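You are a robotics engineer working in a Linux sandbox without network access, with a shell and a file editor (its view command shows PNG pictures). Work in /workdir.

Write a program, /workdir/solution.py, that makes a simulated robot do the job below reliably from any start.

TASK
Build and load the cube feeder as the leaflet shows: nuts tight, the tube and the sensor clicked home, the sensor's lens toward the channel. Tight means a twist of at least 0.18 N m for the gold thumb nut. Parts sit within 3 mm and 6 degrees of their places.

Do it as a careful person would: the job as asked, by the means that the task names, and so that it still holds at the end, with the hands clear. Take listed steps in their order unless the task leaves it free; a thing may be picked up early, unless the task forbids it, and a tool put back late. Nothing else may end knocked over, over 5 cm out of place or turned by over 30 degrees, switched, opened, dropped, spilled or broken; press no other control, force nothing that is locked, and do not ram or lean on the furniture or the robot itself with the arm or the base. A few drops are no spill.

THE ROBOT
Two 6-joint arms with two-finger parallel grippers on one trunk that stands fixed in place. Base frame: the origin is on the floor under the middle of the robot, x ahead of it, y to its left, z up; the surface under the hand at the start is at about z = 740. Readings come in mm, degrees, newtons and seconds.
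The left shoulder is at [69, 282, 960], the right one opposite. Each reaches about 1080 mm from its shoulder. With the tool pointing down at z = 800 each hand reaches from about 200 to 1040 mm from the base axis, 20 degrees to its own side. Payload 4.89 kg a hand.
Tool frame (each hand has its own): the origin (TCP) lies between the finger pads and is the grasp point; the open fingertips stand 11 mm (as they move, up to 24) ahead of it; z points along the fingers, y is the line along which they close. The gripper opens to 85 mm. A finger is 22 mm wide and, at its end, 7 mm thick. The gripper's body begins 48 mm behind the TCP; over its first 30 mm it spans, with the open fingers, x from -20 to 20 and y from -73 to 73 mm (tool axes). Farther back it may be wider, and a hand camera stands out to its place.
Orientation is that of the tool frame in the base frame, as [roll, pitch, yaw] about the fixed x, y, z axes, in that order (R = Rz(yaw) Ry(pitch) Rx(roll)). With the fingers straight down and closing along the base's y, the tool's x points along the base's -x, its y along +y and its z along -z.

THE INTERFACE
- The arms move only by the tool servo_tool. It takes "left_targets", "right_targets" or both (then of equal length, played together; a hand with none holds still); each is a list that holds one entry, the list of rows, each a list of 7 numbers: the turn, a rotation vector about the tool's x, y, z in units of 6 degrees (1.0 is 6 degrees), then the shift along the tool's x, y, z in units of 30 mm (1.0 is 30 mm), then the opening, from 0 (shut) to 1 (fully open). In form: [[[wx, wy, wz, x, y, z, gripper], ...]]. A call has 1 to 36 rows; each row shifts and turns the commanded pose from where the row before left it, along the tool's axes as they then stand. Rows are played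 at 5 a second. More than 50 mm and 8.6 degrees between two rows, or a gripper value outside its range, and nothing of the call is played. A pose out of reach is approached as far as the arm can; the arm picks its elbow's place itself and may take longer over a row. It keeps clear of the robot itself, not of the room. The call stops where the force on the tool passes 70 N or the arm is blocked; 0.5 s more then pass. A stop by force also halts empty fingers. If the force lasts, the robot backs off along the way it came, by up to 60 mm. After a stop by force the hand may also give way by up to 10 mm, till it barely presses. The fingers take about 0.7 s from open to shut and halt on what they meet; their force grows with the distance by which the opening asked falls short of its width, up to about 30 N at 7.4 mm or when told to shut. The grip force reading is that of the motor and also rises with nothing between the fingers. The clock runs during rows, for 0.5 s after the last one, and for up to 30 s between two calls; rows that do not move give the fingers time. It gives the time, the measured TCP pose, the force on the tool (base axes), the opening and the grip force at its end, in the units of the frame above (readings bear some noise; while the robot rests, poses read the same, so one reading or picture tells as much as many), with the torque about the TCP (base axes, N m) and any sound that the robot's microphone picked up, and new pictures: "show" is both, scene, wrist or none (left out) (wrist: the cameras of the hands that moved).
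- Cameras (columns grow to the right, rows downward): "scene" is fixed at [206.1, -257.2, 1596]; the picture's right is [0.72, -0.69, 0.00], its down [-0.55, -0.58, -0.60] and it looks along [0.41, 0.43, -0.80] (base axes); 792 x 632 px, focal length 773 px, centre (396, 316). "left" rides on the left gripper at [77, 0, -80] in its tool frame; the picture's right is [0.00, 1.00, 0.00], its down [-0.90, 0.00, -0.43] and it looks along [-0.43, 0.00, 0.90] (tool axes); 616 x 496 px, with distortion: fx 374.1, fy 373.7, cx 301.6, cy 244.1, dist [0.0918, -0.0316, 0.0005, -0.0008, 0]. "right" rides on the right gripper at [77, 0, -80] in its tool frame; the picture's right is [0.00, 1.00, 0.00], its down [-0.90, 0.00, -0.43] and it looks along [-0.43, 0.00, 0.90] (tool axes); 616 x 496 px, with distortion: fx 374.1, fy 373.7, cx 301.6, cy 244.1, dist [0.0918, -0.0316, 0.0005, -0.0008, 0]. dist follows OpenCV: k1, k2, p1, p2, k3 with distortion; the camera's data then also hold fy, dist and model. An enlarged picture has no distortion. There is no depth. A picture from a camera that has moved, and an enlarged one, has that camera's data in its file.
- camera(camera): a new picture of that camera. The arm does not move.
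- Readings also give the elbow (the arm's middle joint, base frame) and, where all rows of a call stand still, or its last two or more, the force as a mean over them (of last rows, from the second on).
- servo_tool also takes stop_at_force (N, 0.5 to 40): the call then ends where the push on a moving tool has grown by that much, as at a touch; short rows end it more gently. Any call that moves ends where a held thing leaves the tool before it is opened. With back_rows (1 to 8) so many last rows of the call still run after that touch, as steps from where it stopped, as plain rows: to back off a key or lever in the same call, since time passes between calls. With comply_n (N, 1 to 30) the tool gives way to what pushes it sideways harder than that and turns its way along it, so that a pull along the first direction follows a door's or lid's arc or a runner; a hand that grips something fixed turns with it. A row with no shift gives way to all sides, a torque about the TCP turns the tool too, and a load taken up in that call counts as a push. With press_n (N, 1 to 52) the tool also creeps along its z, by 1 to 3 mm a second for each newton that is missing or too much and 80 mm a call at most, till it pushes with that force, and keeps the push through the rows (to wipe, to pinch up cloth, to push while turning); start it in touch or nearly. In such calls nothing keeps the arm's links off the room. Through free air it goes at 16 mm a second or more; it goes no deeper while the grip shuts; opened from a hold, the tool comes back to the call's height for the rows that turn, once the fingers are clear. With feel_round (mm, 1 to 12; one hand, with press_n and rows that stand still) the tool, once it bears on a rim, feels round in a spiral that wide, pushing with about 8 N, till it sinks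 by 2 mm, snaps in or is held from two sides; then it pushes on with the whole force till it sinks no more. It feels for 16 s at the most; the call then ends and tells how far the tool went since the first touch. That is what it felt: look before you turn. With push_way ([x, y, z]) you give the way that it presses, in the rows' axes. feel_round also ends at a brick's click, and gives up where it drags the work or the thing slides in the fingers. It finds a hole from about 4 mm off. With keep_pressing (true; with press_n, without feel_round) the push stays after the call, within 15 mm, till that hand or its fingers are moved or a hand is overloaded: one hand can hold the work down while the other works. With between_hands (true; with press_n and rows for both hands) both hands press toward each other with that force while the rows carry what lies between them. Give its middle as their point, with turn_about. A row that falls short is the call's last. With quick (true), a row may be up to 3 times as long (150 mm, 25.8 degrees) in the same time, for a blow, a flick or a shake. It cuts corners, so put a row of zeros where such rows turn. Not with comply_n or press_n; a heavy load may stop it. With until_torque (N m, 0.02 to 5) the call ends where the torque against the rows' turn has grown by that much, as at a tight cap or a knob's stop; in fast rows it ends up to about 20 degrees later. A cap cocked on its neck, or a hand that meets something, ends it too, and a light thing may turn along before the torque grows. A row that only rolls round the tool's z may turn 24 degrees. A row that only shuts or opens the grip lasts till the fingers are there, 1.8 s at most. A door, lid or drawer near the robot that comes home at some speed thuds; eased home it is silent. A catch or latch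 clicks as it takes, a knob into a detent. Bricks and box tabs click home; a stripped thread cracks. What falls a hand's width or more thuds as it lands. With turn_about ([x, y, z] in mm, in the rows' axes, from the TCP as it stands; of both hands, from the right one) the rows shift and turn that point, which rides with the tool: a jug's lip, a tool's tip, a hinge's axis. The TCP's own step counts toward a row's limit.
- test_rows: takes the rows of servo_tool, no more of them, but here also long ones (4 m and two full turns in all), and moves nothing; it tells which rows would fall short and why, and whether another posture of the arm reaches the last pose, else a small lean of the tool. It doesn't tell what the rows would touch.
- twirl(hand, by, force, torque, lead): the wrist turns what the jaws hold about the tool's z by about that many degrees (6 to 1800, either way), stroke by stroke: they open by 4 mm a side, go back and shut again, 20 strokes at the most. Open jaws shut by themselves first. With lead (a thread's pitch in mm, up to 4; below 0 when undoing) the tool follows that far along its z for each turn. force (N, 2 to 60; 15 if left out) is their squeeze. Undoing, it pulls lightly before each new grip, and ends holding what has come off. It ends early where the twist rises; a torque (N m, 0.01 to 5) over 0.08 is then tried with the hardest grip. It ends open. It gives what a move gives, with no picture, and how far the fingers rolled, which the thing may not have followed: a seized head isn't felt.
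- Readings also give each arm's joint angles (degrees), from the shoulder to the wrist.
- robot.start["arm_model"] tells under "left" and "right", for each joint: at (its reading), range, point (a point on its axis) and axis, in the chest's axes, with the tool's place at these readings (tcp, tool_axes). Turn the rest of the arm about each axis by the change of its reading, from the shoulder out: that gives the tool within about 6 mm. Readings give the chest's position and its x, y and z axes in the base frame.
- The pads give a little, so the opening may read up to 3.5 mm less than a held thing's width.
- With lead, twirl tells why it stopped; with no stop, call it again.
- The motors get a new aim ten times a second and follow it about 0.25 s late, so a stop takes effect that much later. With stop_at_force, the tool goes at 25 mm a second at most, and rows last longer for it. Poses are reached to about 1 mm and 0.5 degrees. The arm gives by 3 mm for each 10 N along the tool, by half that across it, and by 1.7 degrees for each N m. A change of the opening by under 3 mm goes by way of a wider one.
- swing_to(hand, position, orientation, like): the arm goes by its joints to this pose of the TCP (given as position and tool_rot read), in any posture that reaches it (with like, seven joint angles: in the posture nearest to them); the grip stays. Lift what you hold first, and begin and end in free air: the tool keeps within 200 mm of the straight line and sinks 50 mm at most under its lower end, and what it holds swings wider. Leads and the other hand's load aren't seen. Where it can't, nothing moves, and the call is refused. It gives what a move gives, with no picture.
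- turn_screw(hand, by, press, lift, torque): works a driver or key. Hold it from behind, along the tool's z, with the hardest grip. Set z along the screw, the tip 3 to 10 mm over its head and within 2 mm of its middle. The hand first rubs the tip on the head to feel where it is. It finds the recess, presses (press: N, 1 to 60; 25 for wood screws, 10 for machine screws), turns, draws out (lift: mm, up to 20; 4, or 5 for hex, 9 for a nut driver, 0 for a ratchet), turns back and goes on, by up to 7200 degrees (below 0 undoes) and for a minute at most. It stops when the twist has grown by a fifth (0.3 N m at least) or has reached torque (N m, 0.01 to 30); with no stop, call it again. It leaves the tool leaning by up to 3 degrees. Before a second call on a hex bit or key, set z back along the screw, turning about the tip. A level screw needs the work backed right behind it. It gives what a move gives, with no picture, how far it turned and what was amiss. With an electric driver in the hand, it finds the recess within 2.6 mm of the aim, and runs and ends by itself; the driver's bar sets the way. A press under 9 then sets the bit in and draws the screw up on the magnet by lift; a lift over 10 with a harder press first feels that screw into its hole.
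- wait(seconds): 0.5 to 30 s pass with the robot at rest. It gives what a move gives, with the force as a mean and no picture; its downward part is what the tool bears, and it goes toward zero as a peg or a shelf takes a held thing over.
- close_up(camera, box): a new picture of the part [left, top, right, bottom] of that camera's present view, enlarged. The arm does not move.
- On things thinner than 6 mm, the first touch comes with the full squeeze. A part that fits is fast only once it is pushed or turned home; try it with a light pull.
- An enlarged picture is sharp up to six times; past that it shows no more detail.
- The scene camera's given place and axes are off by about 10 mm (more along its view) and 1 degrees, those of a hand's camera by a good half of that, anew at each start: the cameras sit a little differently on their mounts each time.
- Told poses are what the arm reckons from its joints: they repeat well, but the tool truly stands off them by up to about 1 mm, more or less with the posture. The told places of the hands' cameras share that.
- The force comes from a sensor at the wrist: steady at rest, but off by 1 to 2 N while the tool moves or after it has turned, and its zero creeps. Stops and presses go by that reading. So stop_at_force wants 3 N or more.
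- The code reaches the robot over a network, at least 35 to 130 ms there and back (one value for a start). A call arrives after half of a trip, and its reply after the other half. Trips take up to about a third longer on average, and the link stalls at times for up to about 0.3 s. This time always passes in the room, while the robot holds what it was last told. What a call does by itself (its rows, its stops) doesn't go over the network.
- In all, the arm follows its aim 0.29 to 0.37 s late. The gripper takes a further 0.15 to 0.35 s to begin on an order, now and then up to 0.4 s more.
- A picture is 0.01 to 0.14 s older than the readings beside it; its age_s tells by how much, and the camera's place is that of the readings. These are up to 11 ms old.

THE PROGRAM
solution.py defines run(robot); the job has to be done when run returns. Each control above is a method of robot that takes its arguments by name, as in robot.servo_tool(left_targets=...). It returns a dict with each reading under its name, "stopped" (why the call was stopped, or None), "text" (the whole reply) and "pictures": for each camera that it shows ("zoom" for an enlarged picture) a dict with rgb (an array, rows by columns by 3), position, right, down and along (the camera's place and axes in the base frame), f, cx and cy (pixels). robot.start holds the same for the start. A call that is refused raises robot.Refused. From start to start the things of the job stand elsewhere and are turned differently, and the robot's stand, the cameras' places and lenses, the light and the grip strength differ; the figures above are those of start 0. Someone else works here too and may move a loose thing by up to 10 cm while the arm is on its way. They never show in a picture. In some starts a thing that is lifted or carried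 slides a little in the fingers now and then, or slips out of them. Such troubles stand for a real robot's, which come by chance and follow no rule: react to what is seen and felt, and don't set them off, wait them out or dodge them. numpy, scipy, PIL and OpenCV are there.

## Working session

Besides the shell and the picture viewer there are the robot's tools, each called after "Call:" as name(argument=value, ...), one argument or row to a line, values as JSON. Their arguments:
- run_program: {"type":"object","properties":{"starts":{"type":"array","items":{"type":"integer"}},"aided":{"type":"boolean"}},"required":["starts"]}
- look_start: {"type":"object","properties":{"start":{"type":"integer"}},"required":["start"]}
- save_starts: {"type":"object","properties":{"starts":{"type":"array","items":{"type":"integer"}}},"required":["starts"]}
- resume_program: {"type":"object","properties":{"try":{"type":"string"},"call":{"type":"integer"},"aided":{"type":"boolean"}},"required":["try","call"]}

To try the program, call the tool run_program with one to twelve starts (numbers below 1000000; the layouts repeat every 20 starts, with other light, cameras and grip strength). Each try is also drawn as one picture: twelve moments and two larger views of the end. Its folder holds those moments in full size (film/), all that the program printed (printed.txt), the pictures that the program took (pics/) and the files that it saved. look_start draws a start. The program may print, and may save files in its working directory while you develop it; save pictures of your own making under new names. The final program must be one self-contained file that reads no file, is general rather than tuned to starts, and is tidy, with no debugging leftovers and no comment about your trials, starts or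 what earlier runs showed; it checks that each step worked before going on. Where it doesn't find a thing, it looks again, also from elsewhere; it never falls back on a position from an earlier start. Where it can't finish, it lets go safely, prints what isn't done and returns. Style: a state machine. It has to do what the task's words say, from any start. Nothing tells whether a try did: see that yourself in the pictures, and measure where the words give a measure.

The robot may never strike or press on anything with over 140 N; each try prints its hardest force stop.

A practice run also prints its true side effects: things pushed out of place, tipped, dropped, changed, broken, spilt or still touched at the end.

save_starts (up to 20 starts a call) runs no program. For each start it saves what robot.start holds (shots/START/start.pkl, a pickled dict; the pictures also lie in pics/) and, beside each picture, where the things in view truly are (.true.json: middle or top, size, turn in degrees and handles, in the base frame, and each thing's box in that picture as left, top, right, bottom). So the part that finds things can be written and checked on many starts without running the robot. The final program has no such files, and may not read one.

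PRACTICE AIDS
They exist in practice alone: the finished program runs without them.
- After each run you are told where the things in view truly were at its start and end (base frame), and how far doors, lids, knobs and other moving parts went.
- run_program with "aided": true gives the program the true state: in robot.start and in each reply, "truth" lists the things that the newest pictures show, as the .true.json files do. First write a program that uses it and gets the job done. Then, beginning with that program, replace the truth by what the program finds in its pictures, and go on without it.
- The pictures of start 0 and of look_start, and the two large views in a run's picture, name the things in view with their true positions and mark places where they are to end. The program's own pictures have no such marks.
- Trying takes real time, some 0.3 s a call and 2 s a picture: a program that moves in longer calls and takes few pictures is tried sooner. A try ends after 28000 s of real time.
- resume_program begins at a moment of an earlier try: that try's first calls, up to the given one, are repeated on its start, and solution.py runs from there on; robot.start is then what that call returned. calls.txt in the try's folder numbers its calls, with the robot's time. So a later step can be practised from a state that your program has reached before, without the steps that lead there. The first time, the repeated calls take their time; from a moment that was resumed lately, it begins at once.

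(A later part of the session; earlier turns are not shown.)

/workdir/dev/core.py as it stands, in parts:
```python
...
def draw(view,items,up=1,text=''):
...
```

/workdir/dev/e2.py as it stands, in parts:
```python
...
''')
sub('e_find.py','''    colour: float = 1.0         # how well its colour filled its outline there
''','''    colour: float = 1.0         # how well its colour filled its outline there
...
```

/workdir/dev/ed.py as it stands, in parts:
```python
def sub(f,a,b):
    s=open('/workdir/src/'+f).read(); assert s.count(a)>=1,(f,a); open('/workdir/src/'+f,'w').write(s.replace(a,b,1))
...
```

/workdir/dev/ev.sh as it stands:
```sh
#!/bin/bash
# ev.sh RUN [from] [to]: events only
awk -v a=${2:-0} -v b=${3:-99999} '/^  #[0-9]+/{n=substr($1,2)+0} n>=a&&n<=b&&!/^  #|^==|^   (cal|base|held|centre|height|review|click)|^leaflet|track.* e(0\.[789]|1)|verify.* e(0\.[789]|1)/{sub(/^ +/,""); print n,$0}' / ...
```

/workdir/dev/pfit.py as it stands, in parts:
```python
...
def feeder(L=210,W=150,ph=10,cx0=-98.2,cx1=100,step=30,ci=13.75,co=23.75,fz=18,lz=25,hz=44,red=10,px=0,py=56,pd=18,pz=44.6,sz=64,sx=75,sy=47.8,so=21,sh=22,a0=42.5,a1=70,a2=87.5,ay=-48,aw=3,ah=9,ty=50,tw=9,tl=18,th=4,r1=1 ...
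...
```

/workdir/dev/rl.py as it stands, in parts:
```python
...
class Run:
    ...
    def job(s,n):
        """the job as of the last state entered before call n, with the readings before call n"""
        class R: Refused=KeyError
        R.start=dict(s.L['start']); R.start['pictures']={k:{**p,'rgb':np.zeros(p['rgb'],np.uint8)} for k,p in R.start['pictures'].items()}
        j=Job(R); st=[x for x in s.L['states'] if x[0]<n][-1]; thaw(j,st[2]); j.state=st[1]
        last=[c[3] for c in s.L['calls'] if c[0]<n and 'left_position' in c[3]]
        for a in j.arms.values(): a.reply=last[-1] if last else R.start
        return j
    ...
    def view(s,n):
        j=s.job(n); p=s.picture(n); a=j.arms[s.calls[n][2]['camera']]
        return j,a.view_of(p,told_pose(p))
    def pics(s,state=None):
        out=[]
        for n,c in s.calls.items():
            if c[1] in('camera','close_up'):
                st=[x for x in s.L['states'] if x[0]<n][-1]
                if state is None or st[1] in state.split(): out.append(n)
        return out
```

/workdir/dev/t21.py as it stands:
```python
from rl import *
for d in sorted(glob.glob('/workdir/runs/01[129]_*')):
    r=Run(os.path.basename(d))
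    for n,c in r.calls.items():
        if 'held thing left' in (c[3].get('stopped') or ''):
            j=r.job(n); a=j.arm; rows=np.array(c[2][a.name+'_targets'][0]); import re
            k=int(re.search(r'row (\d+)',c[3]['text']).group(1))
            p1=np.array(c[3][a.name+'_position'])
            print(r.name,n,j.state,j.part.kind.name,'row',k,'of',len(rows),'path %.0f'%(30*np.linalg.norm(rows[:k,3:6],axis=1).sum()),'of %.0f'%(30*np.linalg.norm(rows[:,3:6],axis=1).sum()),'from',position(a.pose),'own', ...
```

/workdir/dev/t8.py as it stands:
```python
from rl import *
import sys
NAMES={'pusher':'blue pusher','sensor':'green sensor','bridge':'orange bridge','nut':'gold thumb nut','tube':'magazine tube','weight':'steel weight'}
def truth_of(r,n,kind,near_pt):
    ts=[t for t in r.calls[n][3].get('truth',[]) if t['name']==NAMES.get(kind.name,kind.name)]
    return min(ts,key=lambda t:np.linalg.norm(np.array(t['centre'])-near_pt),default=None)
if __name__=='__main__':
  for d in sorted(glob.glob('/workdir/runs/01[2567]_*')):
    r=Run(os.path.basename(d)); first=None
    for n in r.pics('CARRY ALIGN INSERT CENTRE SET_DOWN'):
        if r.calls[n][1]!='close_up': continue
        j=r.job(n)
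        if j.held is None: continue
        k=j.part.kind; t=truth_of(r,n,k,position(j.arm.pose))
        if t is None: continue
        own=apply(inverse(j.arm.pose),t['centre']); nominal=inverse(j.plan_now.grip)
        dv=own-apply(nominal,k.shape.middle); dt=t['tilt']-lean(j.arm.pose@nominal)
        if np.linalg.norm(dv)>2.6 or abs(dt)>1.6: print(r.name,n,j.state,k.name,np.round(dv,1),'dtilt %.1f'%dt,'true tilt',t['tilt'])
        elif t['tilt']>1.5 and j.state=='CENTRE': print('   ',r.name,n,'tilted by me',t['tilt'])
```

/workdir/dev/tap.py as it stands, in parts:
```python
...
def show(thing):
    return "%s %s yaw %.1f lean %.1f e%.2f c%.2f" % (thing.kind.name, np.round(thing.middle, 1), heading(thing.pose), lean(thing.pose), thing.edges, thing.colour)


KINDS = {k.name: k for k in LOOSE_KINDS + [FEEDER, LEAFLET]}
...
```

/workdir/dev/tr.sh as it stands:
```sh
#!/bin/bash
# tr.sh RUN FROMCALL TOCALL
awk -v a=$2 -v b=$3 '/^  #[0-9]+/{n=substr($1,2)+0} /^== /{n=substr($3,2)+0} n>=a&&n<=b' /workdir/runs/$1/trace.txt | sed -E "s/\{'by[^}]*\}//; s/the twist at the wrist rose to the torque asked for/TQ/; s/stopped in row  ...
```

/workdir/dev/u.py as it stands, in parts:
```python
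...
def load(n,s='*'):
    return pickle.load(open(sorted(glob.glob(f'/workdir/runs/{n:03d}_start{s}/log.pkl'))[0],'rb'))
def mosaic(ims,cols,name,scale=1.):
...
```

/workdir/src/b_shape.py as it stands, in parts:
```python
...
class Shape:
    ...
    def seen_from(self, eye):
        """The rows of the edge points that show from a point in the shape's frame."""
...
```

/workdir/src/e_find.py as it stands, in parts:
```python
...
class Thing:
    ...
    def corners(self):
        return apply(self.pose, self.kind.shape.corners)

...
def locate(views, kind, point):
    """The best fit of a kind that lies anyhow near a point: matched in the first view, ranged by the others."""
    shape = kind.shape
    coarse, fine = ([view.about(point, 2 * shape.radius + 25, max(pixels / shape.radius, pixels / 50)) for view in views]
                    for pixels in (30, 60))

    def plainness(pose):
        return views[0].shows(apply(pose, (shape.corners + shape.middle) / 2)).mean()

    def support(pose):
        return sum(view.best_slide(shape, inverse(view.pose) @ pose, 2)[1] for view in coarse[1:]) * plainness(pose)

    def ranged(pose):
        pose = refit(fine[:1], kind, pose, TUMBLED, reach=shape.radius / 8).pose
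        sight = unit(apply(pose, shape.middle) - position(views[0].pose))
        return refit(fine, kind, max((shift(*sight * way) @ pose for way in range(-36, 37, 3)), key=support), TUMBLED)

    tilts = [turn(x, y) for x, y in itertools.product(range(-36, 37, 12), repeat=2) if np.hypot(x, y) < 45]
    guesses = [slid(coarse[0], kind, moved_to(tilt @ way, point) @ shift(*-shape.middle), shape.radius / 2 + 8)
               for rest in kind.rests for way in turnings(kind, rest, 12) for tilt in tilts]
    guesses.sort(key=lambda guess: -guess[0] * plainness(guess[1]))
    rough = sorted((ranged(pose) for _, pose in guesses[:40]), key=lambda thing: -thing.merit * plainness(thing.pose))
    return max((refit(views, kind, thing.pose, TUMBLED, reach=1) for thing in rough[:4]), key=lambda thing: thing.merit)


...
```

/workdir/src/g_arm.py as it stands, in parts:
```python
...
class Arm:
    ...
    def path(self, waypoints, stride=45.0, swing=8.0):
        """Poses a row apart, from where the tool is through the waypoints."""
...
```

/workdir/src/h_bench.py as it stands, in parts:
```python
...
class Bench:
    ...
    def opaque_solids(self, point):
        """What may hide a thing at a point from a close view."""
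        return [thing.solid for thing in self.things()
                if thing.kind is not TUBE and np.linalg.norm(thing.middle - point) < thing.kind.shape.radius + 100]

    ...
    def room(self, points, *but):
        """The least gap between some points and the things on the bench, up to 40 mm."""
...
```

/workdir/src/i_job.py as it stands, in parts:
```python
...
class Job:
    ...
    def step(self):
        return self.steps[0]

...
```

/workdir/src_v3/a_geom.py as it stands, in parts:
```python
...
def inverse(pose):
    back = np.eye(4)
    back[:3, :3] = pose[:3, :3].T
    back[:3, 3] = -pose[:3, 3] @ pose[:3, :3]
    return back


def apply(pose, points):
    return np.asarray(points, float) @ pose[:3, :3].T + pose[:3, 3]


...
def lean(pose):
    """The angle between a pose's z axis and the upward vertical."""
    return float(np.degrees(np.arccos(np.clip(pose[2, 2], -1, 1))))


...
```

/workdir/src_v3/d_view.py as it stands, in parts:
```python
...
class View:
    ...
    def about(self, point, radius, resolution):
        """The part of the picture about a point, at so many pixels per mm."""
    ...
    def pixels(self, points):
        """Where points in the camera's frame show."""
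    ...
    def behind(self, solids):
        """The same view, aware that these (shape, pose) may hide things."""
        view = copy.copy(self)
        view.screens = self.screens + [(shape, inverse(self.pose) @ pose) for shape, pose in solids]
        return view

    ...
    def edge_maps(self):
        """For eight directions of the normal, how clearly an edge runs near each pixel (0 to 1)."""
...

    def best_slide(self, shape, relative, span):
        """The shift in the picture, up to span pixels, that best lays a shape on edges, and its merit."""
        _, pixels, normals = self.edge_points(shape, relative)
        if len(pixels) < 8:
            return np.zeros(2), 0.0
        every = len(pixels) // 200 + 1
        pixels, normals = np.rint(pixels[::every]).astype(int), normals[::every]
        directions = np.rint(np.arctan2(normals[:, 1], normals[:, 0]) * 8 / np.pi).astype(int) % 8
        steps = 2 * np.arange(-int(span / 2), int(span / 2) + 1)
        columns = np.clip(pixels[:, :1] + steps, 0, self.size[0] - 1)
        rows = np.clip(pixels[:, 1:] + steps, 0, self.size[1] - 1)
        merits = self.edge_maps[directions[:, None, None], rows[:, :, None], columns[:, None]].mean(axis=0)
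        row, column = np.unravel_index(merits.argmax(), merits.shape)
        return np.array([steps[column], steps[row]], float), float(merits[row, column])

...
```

```bash
cd /workdir/dev && sed -i "s/01\[129\]_/02[23]_/; s/,'from',position(a.pose)/,j.relaying,'lean %.0f'%(180-lean(a.pose)),'g',r.calls[n-2][3].get(a.name+'_finger_force')/" t21.py && python t21.py; cd ..; dev/ev.sh 023_start13 228 280 | head -14; dev/tr.sh 023_start13 236 246; echo;  dev/ev.sh 023_start16 209 330
```

```text
022_start8 224 CARRY nut row 9 of 21 path 80 of 161 True lean 50 g 44.7 own [  22. -276.  112.]
023_start14 105 CARRY pusher row 7 of 25 path 186 of 598 True lean 40 g 43.2 own [-159.  -38.  136.]
023_start14 738 CARRY weight row 15 of 20 path 111 of 182 True lean 49 g 42.9 own [-186. -190.  122.]
023_start15 116 CARRY pusher row 9 of 24 path 122 of 237 True lean 50 g 28.8 own [  72. -301.  141.]
023_start15 171 CARRY sensor row 16 of 25 path 215 of 294 False lean 0 g 28.8 own [-58. -97. 136.]
023_start15 193 CARRY sensor row 13 of 30 path 201 of 426 True lean 49 g 28.7 own [ -70. -202.  123.]
023_start15 291 CARRY bridge row 7 of 7 path 40 of 40 False lean 0 g 29.0 own [  1.  -0. 112.]
023_start15 362 CARRY nut row 11 of 14 path 330 of 356 False lean 0 g 28.5 own [ 38. -16. 133.]
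023_start15 388 CARRY nut row 8 of 12 path 238 of 293 True lean 0 g 28.7 own [  52. -222.  107.]
023_start16 88 CARRY pusher row 7 of 8 path 174 of 174 False lean 0 g 41.5 own [-73.  -6. 137.]
023_start16 232 GRASP bridge row 6 of 6 path 25 of 25 False lean 0 g None own [-184.   73.   58.]
023_start17 167 CARRY pusher row 12 of 23 path 240 of 418 True lean 40 g 30.3 own [ -37. -142.  136.]
023_start17 344 CARRY bridge row 7 of 20 path 108 of 222 False lean 8 g 29.5 own [-86.  62. 138.]
023_start17 408 GRASP nut row 6 of 6 path 25 of 25 False lean 0 g None own [304.  34.  53.]
228 done: bridge on the studs
231 PLAN: no grip
235 VERIFY: the pusher is not home
235 PLAN: no grip
239 VERIFY: the pusher is not home
239 PLAN: no grip
243 VERIFY: the pusher is not home
243 PLAN: no grip
247 VERIFY: the pusher is not home
247 PLAN: no grip
251 VERIFY: the pusher is not home
251 PLAN: no grip
255 VERIFY: the pusher is not home
255 PLAN: no grip
== CHOOSE @237 pusher
== PLAN @237 pusher
PLAN: no fit grip on the pusher is free and in reach
== RECOVER @237 pusher
#238 l n6  t544 p[750.4 210.0 940.5] r[-179.9 10.1 -179.9] f[0.1 -0.5 -0.4] tz0.00 w85.2 g0 
== VERIFY @238 pusher
#239 l n6  t546 p[759.6 209.9 886.3] r[-179.9 10.1 -179.9] f[-0.1 -0.4 -0.4] tz0.01 w85.2 g0 
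base feeder [745.3 160.  772. ] yaw -89.8 lean 0.0 e0.93 c0.76 [-0.15 -0.13 -0.21]
verify pusher [745.2 206.2 782.2] yaw -89.6 lean 0.2 e0.88 c0.97 [ 3.86  0.13 -0.74] [-0.   0.1  0.2] [1.36 1.19 0.87 0.77 0.5]
VERIFY: the pusher is not home
== CHOOSE @241 pusher
== PLAN @241 pusher
PLAN: no fit grip on the pusher is free and in reach
== RECOVER @241 pusher
#242 l n6  t579 p[750.3 209.8 940.6] r[-179.9 10.1 -179.9] f[-0.6 0.3 -0.6] tz-0.01 w85.2 g0 
== VERIFY @242 pusher
#243 l n6  t581 p[759.9 209.6 886.3] r[-179.9 10.1 -179.9] f[-0.5 0.2 -0.3] tz-0.02 w85.2 g0 
base feeder [745.3 159.9 772. ] yaw -89.8 lean 0.0 e0.94 c0.75 [ 0.03 -0.1  -0.06]
verify pusher [745.2 206.1 782.1] yaw -89.6 lean 0.1 e0.85 c0.97 [ 3.87  0.14 -0.7 ] [0.  0.1 0.2] [1.34 1.2 0.89 0.78 0.5]
VERIFY: the pusher is not home
== CHOOSE @245 pusher
== PLAN @245 pusher
PLAN: no fit grip on the pusher is free and in reach
== RECOVER @245 pusher
#246 l n6  t613 p[750.0 209.6 940.6] r[-179.9 10.1 -179.9] f[-0.1 0.2 -0.8] tz-0.02 w85.2 g0 
== VERIFY @246 pusher

209 done: sensor clicked into its socket
212 plan left pitch 0 leans 0 0 flaw 0.0 w 44 o 68 to 0 
219 track bridge [835 373 751] y83 L0.0 e0.00 c0.00 [-0.73 -2.42 0. ]
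219 GRASP: the bridge is no longer where it was
222 seen bridge [817 293 752] y77 L0.0 e0.83 c0.96 1.0
222 plan left pitch 0 leans 0 0 flaw 0.0 w 44 o 68 to 0 
232 GRASP: the fingers are empty
235 seen bridge [813 294 752] y78 L0.0 e0.60 c0.91 1.0
242 clue [813 294 752] 3
242 located bridge [816 293 736] y78 L179 e0.91 c0.92 34 725
242 located bridge [816 293 750] y78 L0.2 e0.92 c0.98 34 739
242 plan left pitch 0 leans 0 0 flaw 0.0 w 44 o 68 to 0 
254 CARRY: the fingers are empty
257 verify bridge [739 100 796] y90 L4.5 e0.14 c0.10 [-9.12 6.13 0.19] [4.5 0.1 0.1] [0.19, 0.23, 0.22, 0.23]
260 verify bridge [740 116 794] y90 L4.7 e0.24 c0.01 [ 7.11 4.01 -1.89] [-4.7 -0.1 0.1] [0.24, 0.23, 0.22, 0.1
263 verify bridge [739 101 795] y90 L4.1 e0.23 c0.14 [-8.79 4.54 -1.92] [-4.1 -0.2 -0. ] [0.3, 0.35, 0.32, 0.3
263 VERIFY: the bridge is not at its seat
266 forget nut 0.2
266 seen bridge [844 76 752 ] y92 L180 e0.88 c0.98 0.81
266 seen nut [880 54 748] y3.9 L0.0 e1.00 c0.97 0.27
266 plan left pitch 180 leans 0 0 flaw 0.8 w 50 o 74 to 180 relay 
270 seen nut [879 53 748] y3.5 L0.0 e1.00 c0.97 0.32
275 track bridge [843 76 752 ] y92 L180 e0.68 c0.95 [0.02 0.29 0. ]
285 seen bridge [447 175 752 ] y89 L180 e0.67 c0.72 1.0
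292 clue [447 175 752 ] 3
292 located bridge [459 175 750] y89 L179 e1.00 c0.98 40 739
292 plan left pitch 180 leans 0 0 flaw 0.8 w 50 o 74 to 180 relay 
308 seen bridge [448 175 752 ] y89 L180 e0.72 c0.72 1.0
315 clue [448 175 752 ] 3
315 located bridge [459 175 750] y89 L179 e1.00 c0.98 40 739
315 plan left pitch 180 leans 0 0 flaw 0.8 w 50 o 74 to 180 relay 
```

```bash
cd /workdir; dev/ev.sh 023_start12 348 400 | head -20; echo; dev/ev.sh 023_start13 334 450 | head -24; echo; dev/ev.sh 023_start14 351 385 | head -12; echo;  dev/ev.sh 023_start17 441 490 | head -14; cat > dev/t26.py <<'E'
from t8 import *
import sys
ims=[]
for a in sys.argv[1:]:
    name,n=a.split(':'); r=Run(name); n=max(p for p in r.pics() if p<=int(n)); j,v=r.view(n)
    im=np.clip(v.rgb,0,255).astype(np.uint8).copy(); cv2.putText(im,f'{name} {n} {j.state}',(3,20),0,.7,(255,255,0),2); ims.append(im)
    k=j.step.kind; print(a,n,[(np.round(apply(inverse(j.bench.feeder.pose),t['centre'])),t['tilt']) for t in r.calls[n][3].get('truth',[]) if t['name']==NAMES.get(k.name,k.name)])
mosaic(ims,min(3,len(ims)),'a',0.75)
E
```

```text
348 done: first nut tight

334 done: first nut tight
339 seen nut [617 161 748] y-1.8 L180 e0.89 c0.96 1.0
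339 plan left pitch 130 leans 50 40 flaw 3.2 w 26 o 50 to 90 relay 
357 seen nut [466 -77 753] y-45 L90 e0.70 c0.89 1.0
364 clue [466 -77 753] 3
364 located nut [467 -79 752] y43 L89 e0.93 c0.89 40 740
364 plan right pitch 40 leans 50 40 flaw 2.5 w 26 o 50 to 0 relay 
381 seen nut [459 -74 748] y-0.6 L0.0 e0.96 c0.94 1.0
381 plan left pitch 0 leans 0 0 flaw 0.0 w 26 o 50 to 0 
395 CARRY: the fingers are empty
411 clue [743 117 773] 3
411 located nut [746 117 765] y-1.3 L179 e0.93 c0.82 -0.85 758
411 PLAN: no grip
420 clue [743 118 772] 3
420 located nut [746 117 766] y-6.8 L178 e0.77 c0.81 -0.55 758
420 PLAN: no grip
429 clue [743 118 772] 3
429 located nut [746 117 766] y-1.9 L179 e0.85 c0.81 -0.44 758
429 PLAN: no grip
438 clue [743 118 773 ] 3
438 located nut [746 117 765] y-7.5 L178 e0.87 c0.82 -1.09 757
438 PLAN: no grip
447 clue [744 118 773] 3
447 located nut [746 117 765] y2.5 L179 e0.79 c0.81 -0.68 758

351 done: first nut tight
357 seen nut [556 -86 753 ] y-92 L90 e0.90 c0.82 0.95
357 PLAN: no grip
361 seen nut [557 -86 753 ] y-92 L90 e0.88 c0.95 1.0
361 PLAN: no grip
365 seen nut [556 -86 753 ] y-92 L90 e0.88 c0.97 1.0
365 PLAN: no grip
369 seen nut [556 -86 753 ] y-92 L90 e0.88 c0.96 1.0
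369 PLAN: no grip
373 seen nut [556 -86 753 ] y-92 L90 e0.88 c0.96 1.0
373 PLAN: no grip
377 seen nut [556 -86 753 ] y-92 L90 e0.88 c0.96 1.0

441 done: first nut tight
```

```bash
cd /workdir; dev/ev.sh 023_start12 300 348; dev/ev.sh 023_start17 372 441 | tail -12; echo; dev/ev.sh 023_start12 406 447 | head -12;  dev/ev.sh 023_start13 510 607 | head -14; dev/ev.sh 023_start15 483 580 | head -14; cd dev; python t26.py 023_start12:350 023_start13:411 023_start14:357 023_start17:443 023_start13:540 023_start15:513
```

```text
300 done: bridge on the studs
303 plan left pitch 0 leans 0 0 flaw 0.0 w 26 o 42 to 0 
317 CARRY: the fingers are empty
319 plan right pitch 0 leans 0 0 flaw 0.0 w 26 o 50 to 0 
348 done: first nut tight
372 done: bridge on the studs
375 plan right pitch 0 leans 0 0 flaw 0.0 w 26 o 50 to 0 
389 CARRY: the fingers are empty
392 verify nut [583 57 801] y30 L0.2 e0.23 c0.00 [-6.88 0.91 0.58] [ 0.2 0.1 -0. ] [0.23, 0.25, 0.14]
395 verify nut [589 53 801] y30 L1.6 e0.25 c0.00 [-3.84 -5.52 0.13] [ 0.3 1.5 -0.1] [0.25, 0.23, 0.21]
398 verify nut [582 62 800] y30 L1.1 e0.20 c0.00 [-3.82 5.39 0.07] [-0.8 -0.8 0. ] [0.2, 0.19, 0.14]
398 VERIFY: the nut is not at its seat
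398 plan right pitch 0 leans 0 0 flaw 0.0 w 26 o 50 to 0 
408 GRASP: the fingers are empty
411 seen nut [ 680 -244 747] y4.3 L0.0 e0.96 c0.86 1.0
411 plan right pitch 0 leans 0 0 flaw 0.0 w 26 o 50 to 0 
441 done: first nut tight

406 the nut doesn't show anywhere
406 FAILED second nut tight
406 not done: second nut tight; tube clicked into the bridge; purple cube in the tube; white cube in the tube;
408 plan right pitch 0 leans 0 0 flaw 0.0 w 34 o 58 to 0 
421 CARRY: the fingers are empty
424 verify tube [697 9.1 823] y0.5 L1.4 e0.50 c0.00 [ 3.07 -0.11 -0.06] [ 0.6 -1.2 0.1] [0.5, 0.48, 0.56]
427 verify tube [693 22 823] y-0.0 L1.5 e0.27 c0.00 [-0.28 12 0.18] [-0.6 -1.4 -0.7] [0.27, 0.29, 0.36]
430 verify tube [695 -1.2 823] y-1.1 L2.3 e0.25 c0.36 [ 0.35 -12 0.23] [-2.2 0.8 -1.5] [0.43, 0.44, 0.47]
430 VERIFY: the tube is not at its seat
445 clue [707 -49 776] 3
445 located tube [694 -45 776] y-5.6 L100 e0.39 c0.73 -3.64 747
445 located tube [704 -46 792] y113 L65 e0.89 c0.87 -0.38 757
510 clue [743 118 772] 3
510 located nut [746 117 766] y-1.7 L179 e0.89 c0.81 0.00 758
510 PLAN: no grip
510 FAILED second nut tight
510 not done: second nut tight; tube clicked into the bridge; purple cube in the tube; white cube in the tube;
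512 plan right pitch 15 leans 15 15 flaw 0.0 w 34 o 58 to 0 
524 CARRY: the fingers are empty
528 verify tube [750 159 822] y-0.3 L3.4 e0.51 c0.02 [ 7.53 -0.39 -2. ] [-0.5 -3.4 -0.7] [0.51, 0.48, 0.55]
531 verify tube [735 162 837] y2.0 L1.2 e0.31 c0.35 [-10 2.32 13 ] [0.1 1.2 1.5] [0.37, 0.41, 0.48]
534 verify tube [747 164 826] y0.2 L0.7 e0.66 c0.00 [4.25 4.91 2.9 ] [-0.4 -0.6 0. ] [0.66, 0.55, 0.44]
534 VERIFY: the tube is not at its seat
543 clue [752 203 808] 3
543 located tube [738 200 806] y0.2 L3.7 e0.39 c0.63 -5.50 774
543 located tube [751 202 810] y20 L70 e0.40 c0.73 0.11 781
483 done: second nut tight
486 plan left pitch 0 leans 0 0 flaw 0.0 w 34 o 58 to 0 
499 CARRY: the fingers are empty
514 clue [687 111 820] 3
514 located tube [694 99 829] y-0.7 L95 e0.40 c0.12 9.38 808
514 located tube [685 72 833] y2.7 L117 e0.38 c0.35 23 803
520 clue [690 46 766] 3
520 located tube [700 51 763] y0.8 L99 e0.38 c0.78 -5.18 740
520 located tube [697 61 772] y-1.6 L124 e0.52 c0.75 -4.95 736
526 clue [691 173 765] 3
526 located tube [705 164 769] y-179 L91 e0.42 c0.00 -4.32 747
526 located tube [700 169 772 ] y89 L87 e0.40 c0.00 -3.43 748
580 the tube doesn't show anywhere
580 FAILED tube clicked into the bridge
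023_start12:350 350 [(array([ -0., -55.,  60.]), 0), (array([101., -43.,  17.]), 0)]
023_start13:411 410 [(array([ -0., -56.,  59.]), 0), (array([42.,  1., 24.]), 180)]
023_start14:357 356 [(array([ 97., -88.,  13.]), 90), (array([  1., -56.,  60.]), 0)]
023_start17:443 443 [(array([ 44., -68.,  16.]), 180), (array([ -0., -56.,  59.]), 0)]
023_start13:540 540 [(array([-43.,   2.,  73.]), 120)]
023_start15:513 513 [(array([ 60., -52.,  44.]), 43)]
```

View /workdir/pics/a.png

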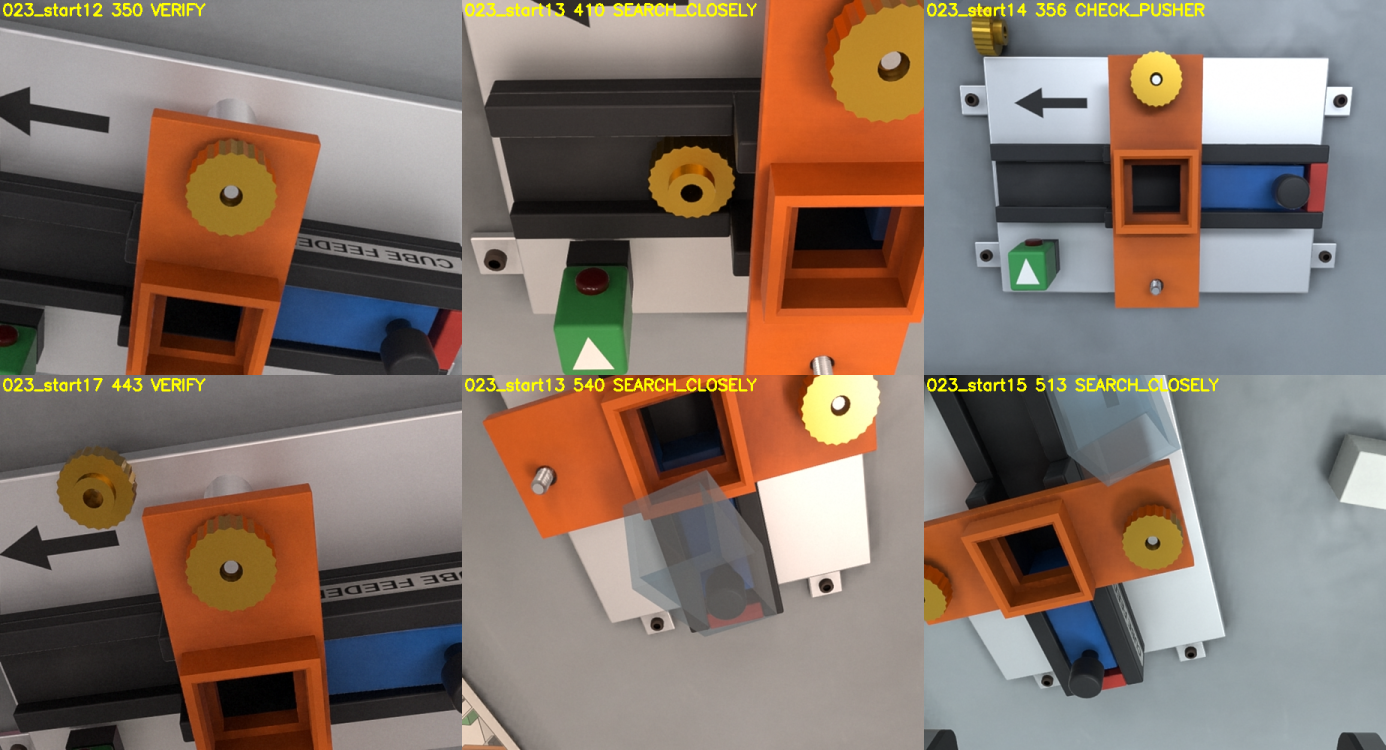

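```bash
cd /workdir/dev && cat > e4.py <<'E'
from ed import *
sub('d_view.py','''    def best_slide(self''','''    def mute_known_edges(self):
        """Lets the edges of the screens count for little, so that a clear thing stands out before them."""
        for shape, relative in self.screens:
            if len(shape.table):
                table = shape.table[shape.seen_from(inverse(relative)[:3, 3])]
                ends = np.stack([self.pixels(apply(relative, table[:, :3] + way * shape.spacing * table[:, 3:6]))
                                 for way in (-0.6, 0.6)], axis=1)
                across, down = (ends[:, 1] - ends[:, 0]).T
                for index, edge_map in enumerate(self.edge_maps):
                    alike = np.abs(np.cos(np.arctan2(down, across) - index * np.pi / 8)) < 0.45
                    cv2.polylines(edge_map, list(np.rint(ends[alike]).astype(np.int32)), False, 0.15, thickness=4)

    def best_slide(self''')
sub('e_find.py','''                    for pixels in (30, 60))
''','''                    for pixels in (30, 60))
    for view in coarse:
        view.mute_known_edges()
''')
E
python e4.py
cat > t27.py <<'E'
"""collects the multi-view cases"""
from t8 import *
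cases=[]
for d in sorted(glob.glob('/workdir/runs/018_*')+glob.glob('/workdir/runs/02[3-9]_*')+glob.glob('/workdir/runs/03*')):
    r=Run(os.path.basename(d)); last=None
    lines=open(d+'/trace.txt').read().split('\n'); n=0; import re
    for l in lines:
        m=re.match(r'  #(\d+)',l)
        if m: n=int(m.group(1))
        m=re.match(r'   clue \[(.*)\] (\d)',l)
        if m and int(m.group(2))>1:
            p=np.array(m.group(1).split(),float); ns=[q for q in r.pics() if q<=n+1][-int(m.group(2)):]
            j=r.job(ns[0]); k=j.step.kind; ts=[t for q in ns if (t:=truth_of(r,q,k,p))]
            if not ts or np.linalg.norm(ts[0]['centre']-p)>40: continue
            t=ts[0]
            if last is not None and np.linalg.norm(np.array(t['centre'])-last)<2: continue
            last=t['centre']; cases.append((r.name,ns,k.name,p,t))
pickle.dump(cases,open('/tmp/cases.pkl','wb')); print(len(cases),Counter(c[2] for c in cases))
E
cat > t28.py <<'E'
from t8 import *
import time
cases=pickle.load(open('/tmp/cases.pkl','rb')); part=int(sys.argv[1]); only=sys.argv[2:]
cases=[(i,c) for i,c in enumerate(cases) if not only or c[2].split()[-1] in only or str(i) in only]
good=[]
for i,(name,ns,k,p,t) in cases[part::2]:
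    r=Run(name); K=KINDS[k]; views=[]
    for n in ns:
        j,v=r.view(n); views.append(v.behind([s for s in j.bench.opaque_solids(p) if not(s[0] is K.shape and np.linalg.norm(apply(s[1],K.shape.middle)-p)<15)]))
    j.bench.loose=[x for x in j.bench.loose if x.kind is not K]
    t0=time.time(); o=[]
    for f in range(len(views)-1):
        s=locate(views[f:]+views[:f],K,p); err=np.linalg.norm(s.middle-t['centre']); ok=s.likely and j.bench.room(s.corners)>-2.5 and s.corners[:,2].min()>737
        o.append('e%.2f c%.2f err %.1f L%d'%(s.edges,s.colour,err,lean(s.pose)))
        if ok: break
    if ok and err<2.5 and f==0: good.append('%d:%s%.2f'%(i,k[:2],s.edges))
    else: print(i,name,ns[0],k,'tilt',t['tilt'],o,'OK' if ok and err<3 else 'WRONG' if ok else 'MISS','%.0fs'%(time.time()-t0),flush=True)
print('good',*good)
E
python t27.py; export OMP_NUM_THREADS=1; time (python t28.py 0 tube & python t28.py 1 tube; wait); cd ..; dev/ev.sh 023_start14 405 445; dev/tr.sh 023_start14 418 428
```

```text
39 Counter({'sensor': 12, 'bridge': 10, 'pusher': 4, 'tube': 4, 'weight': 4, 'nut': 2, 'purple cube': 1, 'white cube': 1, 'pink cube': 1})
good 13:tu0.82 34:tu0.76
25 023_start15 517 tube tilt 43 ['e0.37 c0.75 err 10.7 L90', 'e0.45 c0.83 err 16.5 L62'] MISS 29s
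good 8:tu0.89
405 seen nut [556 -86 753 ] y-92 L90 e0.88 c0.96 1.0
405 PLAN: no grip
405 FAILED second nut tight
405 not done: second nut tight; tube clicked into the bridge; purple cube in the tube; white cube in the tube;
408 plan left pitch 0 leans 0 0 flaw 0.0 w 34 o 58 to 0 
422 CARRY: dropped
429 ALIGN: the move fell short
431 RECOVER: the move fell short
434 ALIGN: the tube has shifted in the fingers
442 seen tube [460 199 771] y0.1 L0.0 e0.88 c0.94 1.0
442 plan left pitch 0 leans 0 0 flaw 0.0 w 34 o 58 to 0 
#418 l n1  t1027 p[518.9 -109.5 798.8] r[179.9 -0.3 125.9] f[0.1 0.2 1.2] tz0.00 w34.0 g43 
#419 l n6  t1029 p[518.3 -109.2 823.7] r[180.0 -0.3 125.9] f[0.6 -0.1 -1.3] tz-0.04 w34.0 g43 
== CARRY @419 tube
held tube [ 518.3 -109.2  796.4] yaw 35.7 lean 0.1 e1.00 c0.92 [-0.04  0.03 -0.21] [ 0.  -0.   0.1]
#421 l n14  t1033 p[645.0 11.0 879.8] r[-179.9 -0.3 -179.7] f[0.2 2.1 -0.9] tz0.05 w40.0 g0 
#422 l n1  t1035 p[645.0 11.0 879.9] r[-179.9 -0.3 -179.7] f[-0.4 2.1 -1.0] tz0.04 w35.5 g43 
CARRY: dropped
== RECOVER @422 tube
#423 l n4  t1036 p[645.1 10.9 891.9] r[-179.9 -0.3 -179.7] f[1.0 1.3 -1.5] tz0.02 w35.5 g43 
== CARRY @423 tube
held tube [645.1  10.7 859.3] yaw 86.8 lean 0.2 e0.35 c0.19 [-0.01 -0.2   5.35] [-0.   0.   3.3]
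#425 l n5  t1039 p[645.4 10.2 880.2] r[-179.9 -0.3 -179.7] f[-0.1 1.7 -0.9] tz0.06 w35.5 g43 
== ALIGN @425 tube
held tube [645.4   9.9 851.9] yaw 87.4 lean 0.2 e0.38 c0.12 [-0.03 -0.26  1.02] [-0.  -0.   2.7]
base bridge [645.3  10.3 796.4] yaw 90.5 lean 0.0 e0.72 c0.69 [ 0.34 -0.02 -0.44]
#428 l n4  t1041 p[648.7 9.8 878.1] r[-180.0 -0.1 -179.1] f[4.1 1.2 17.8] tz0.09 w34.9 g43 
real	0m44.665s
user	1m9.922s
sys	0m0.268s
```

```bash
cd /workdir/dev && cat > t29.py <<'E'
from t8 import *
cases=pickle.load(open('/tmp/cases.pkl','rb')); name,ns,k,p,t=cases[int(sys.argv[1])]
r=Run(name); K=KINDS[k]; views=[]
for n in ns:
    j,v=r.view(n); views.append(v.behind(j.bench.opaque_solids(p)))
print(p,t)
s=locate(views,K,np.array(t['centre'])); print(show(s))
ims=[draw(v,[s.solid]) for v in views]
for v in views:
    c=v.about(p,2*K.shape.radius+25,max(30/K.shape.radius,.6)); c.mute_known_edges(); e=(c.edge_maps.max(0)*255).astype(np.uint8); ims.append(cv2.resize(e,(616,496)))
mosaic(ims,3,'a',0.7)
E
python t29.py 25
```

```text
[690.1  46.5 766.2] {'name': 'magazine tube', 'centre': [693.0, 50.0, 784.0], 'size': [34.0, 34.0, 62.0], 'yaw': 103.0, 'tilt': 43, 'foot_top_z': [750.0, 819.0]}
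tube [692.7  49.7 784.3] yaw 13.2 lean 43.5 e0.91 c0.88
```

View /workdir/pics/a.png

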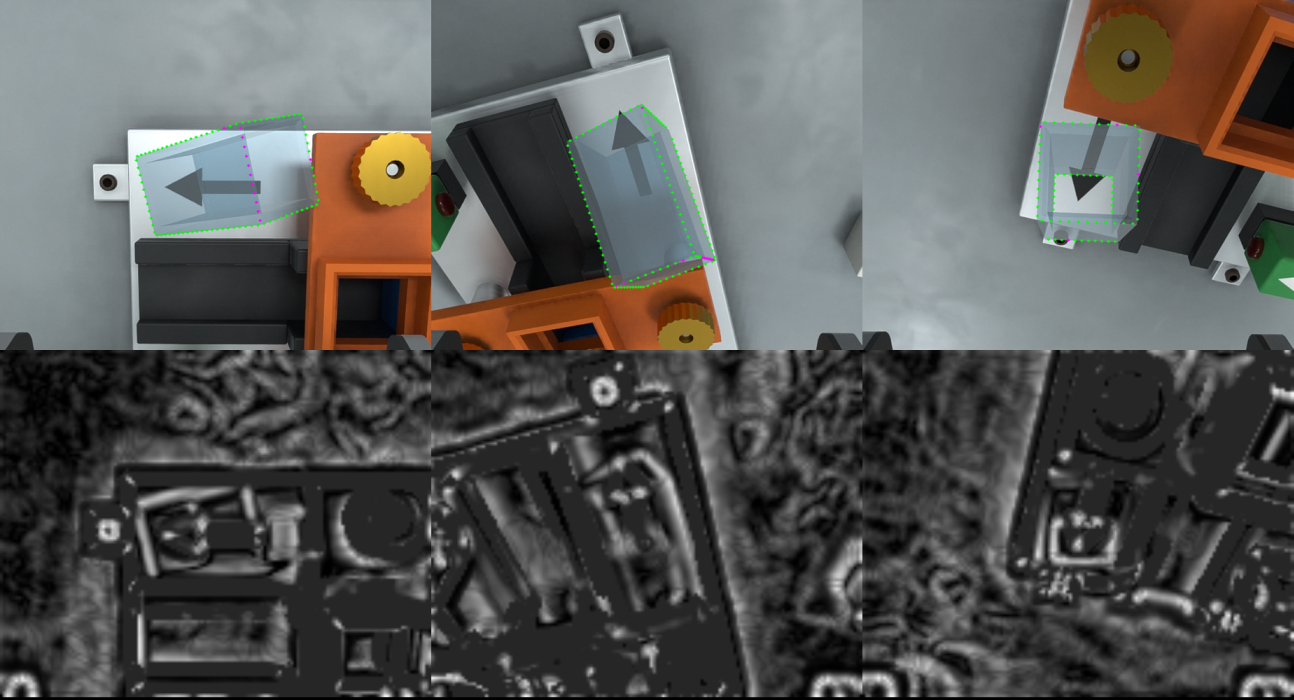

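```bash
cd /workdir; ls; wc -l src/*; cat dev/build.py; cat dev/ed.py
```

```text
dev
pics
runs
shots
solution.py
src
src_v1
src_v2
src_v3
start0
   91 src/a_geom.py
  153 src/b_shape.py
  190 src/c_parts.py
  228 src/d_view.py
  237 src/e_find.py
   81 src/f_hand.py
  200 src/g_arm.py
  179 src/h_bench.py
  616 src/i_job.py
 1975 total
"""build.py [final] | [resume RUN CALL [hookfile]]"""
import sys,glob,pickle,base64,zlib
src=''.join(open(f).read() for f in sorted(glob.glob('/workdir/src/*.py')))
a=sys.argv[1:]
if a[:1]==['final']:
    src=''.join(l for l in src.splitlines(True) if '#DEV' not in l)
else:
    src+=open('/workdir/dev/tap.py').read()
    if a[:1]==['resume']:
        L=pickle.load(open(f'/workdir/runs/{a[1]}/log.pkl','rb')); n=int(a[2])
        _,st,fr=([s for s in L["states"] if s[0]==n] or [s for s in L["states"] if s[0]<n][::-1])[0]
        last=[c[3] for c in L['calls'] if c[0]<=n and 'left_position' in c[3]][-1]
        last={k:v for k,v in last.items() if k not in('truth','pictures')}
        blob=base64.b64encode(zlib.compress(pickle.dumps(dict(count=n,state=st,frozen=fr,start=L['start'],last=last))))
        src+=f'\nRESUME=pickle.loads(zlib.decompress(base64.b64decode({blob!r})))\n'
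        if len(a)>3: src+=open(a[3]).read()
        print('resume at',st)
open('/workdir/solution.py','w').write(src); compile(src,'solution.py','exec'); print(len(src.splitlines()),'lines')
def sub(f,a,b):
    s=open('/workdir/src/'+f).read(); assert s.count(a)>=1,(f,a); open('/workdir/src/'+f,'w').write(s.replace(a,b,1))
def span(f,a,z,b):
    s=open('/workdir/src/'+f).read(); i=s.index(a); j=s.index(z,i) if z else len(s); open('/workdir/src/'+f,'w').write(s[:i]+b+s[j:])
```

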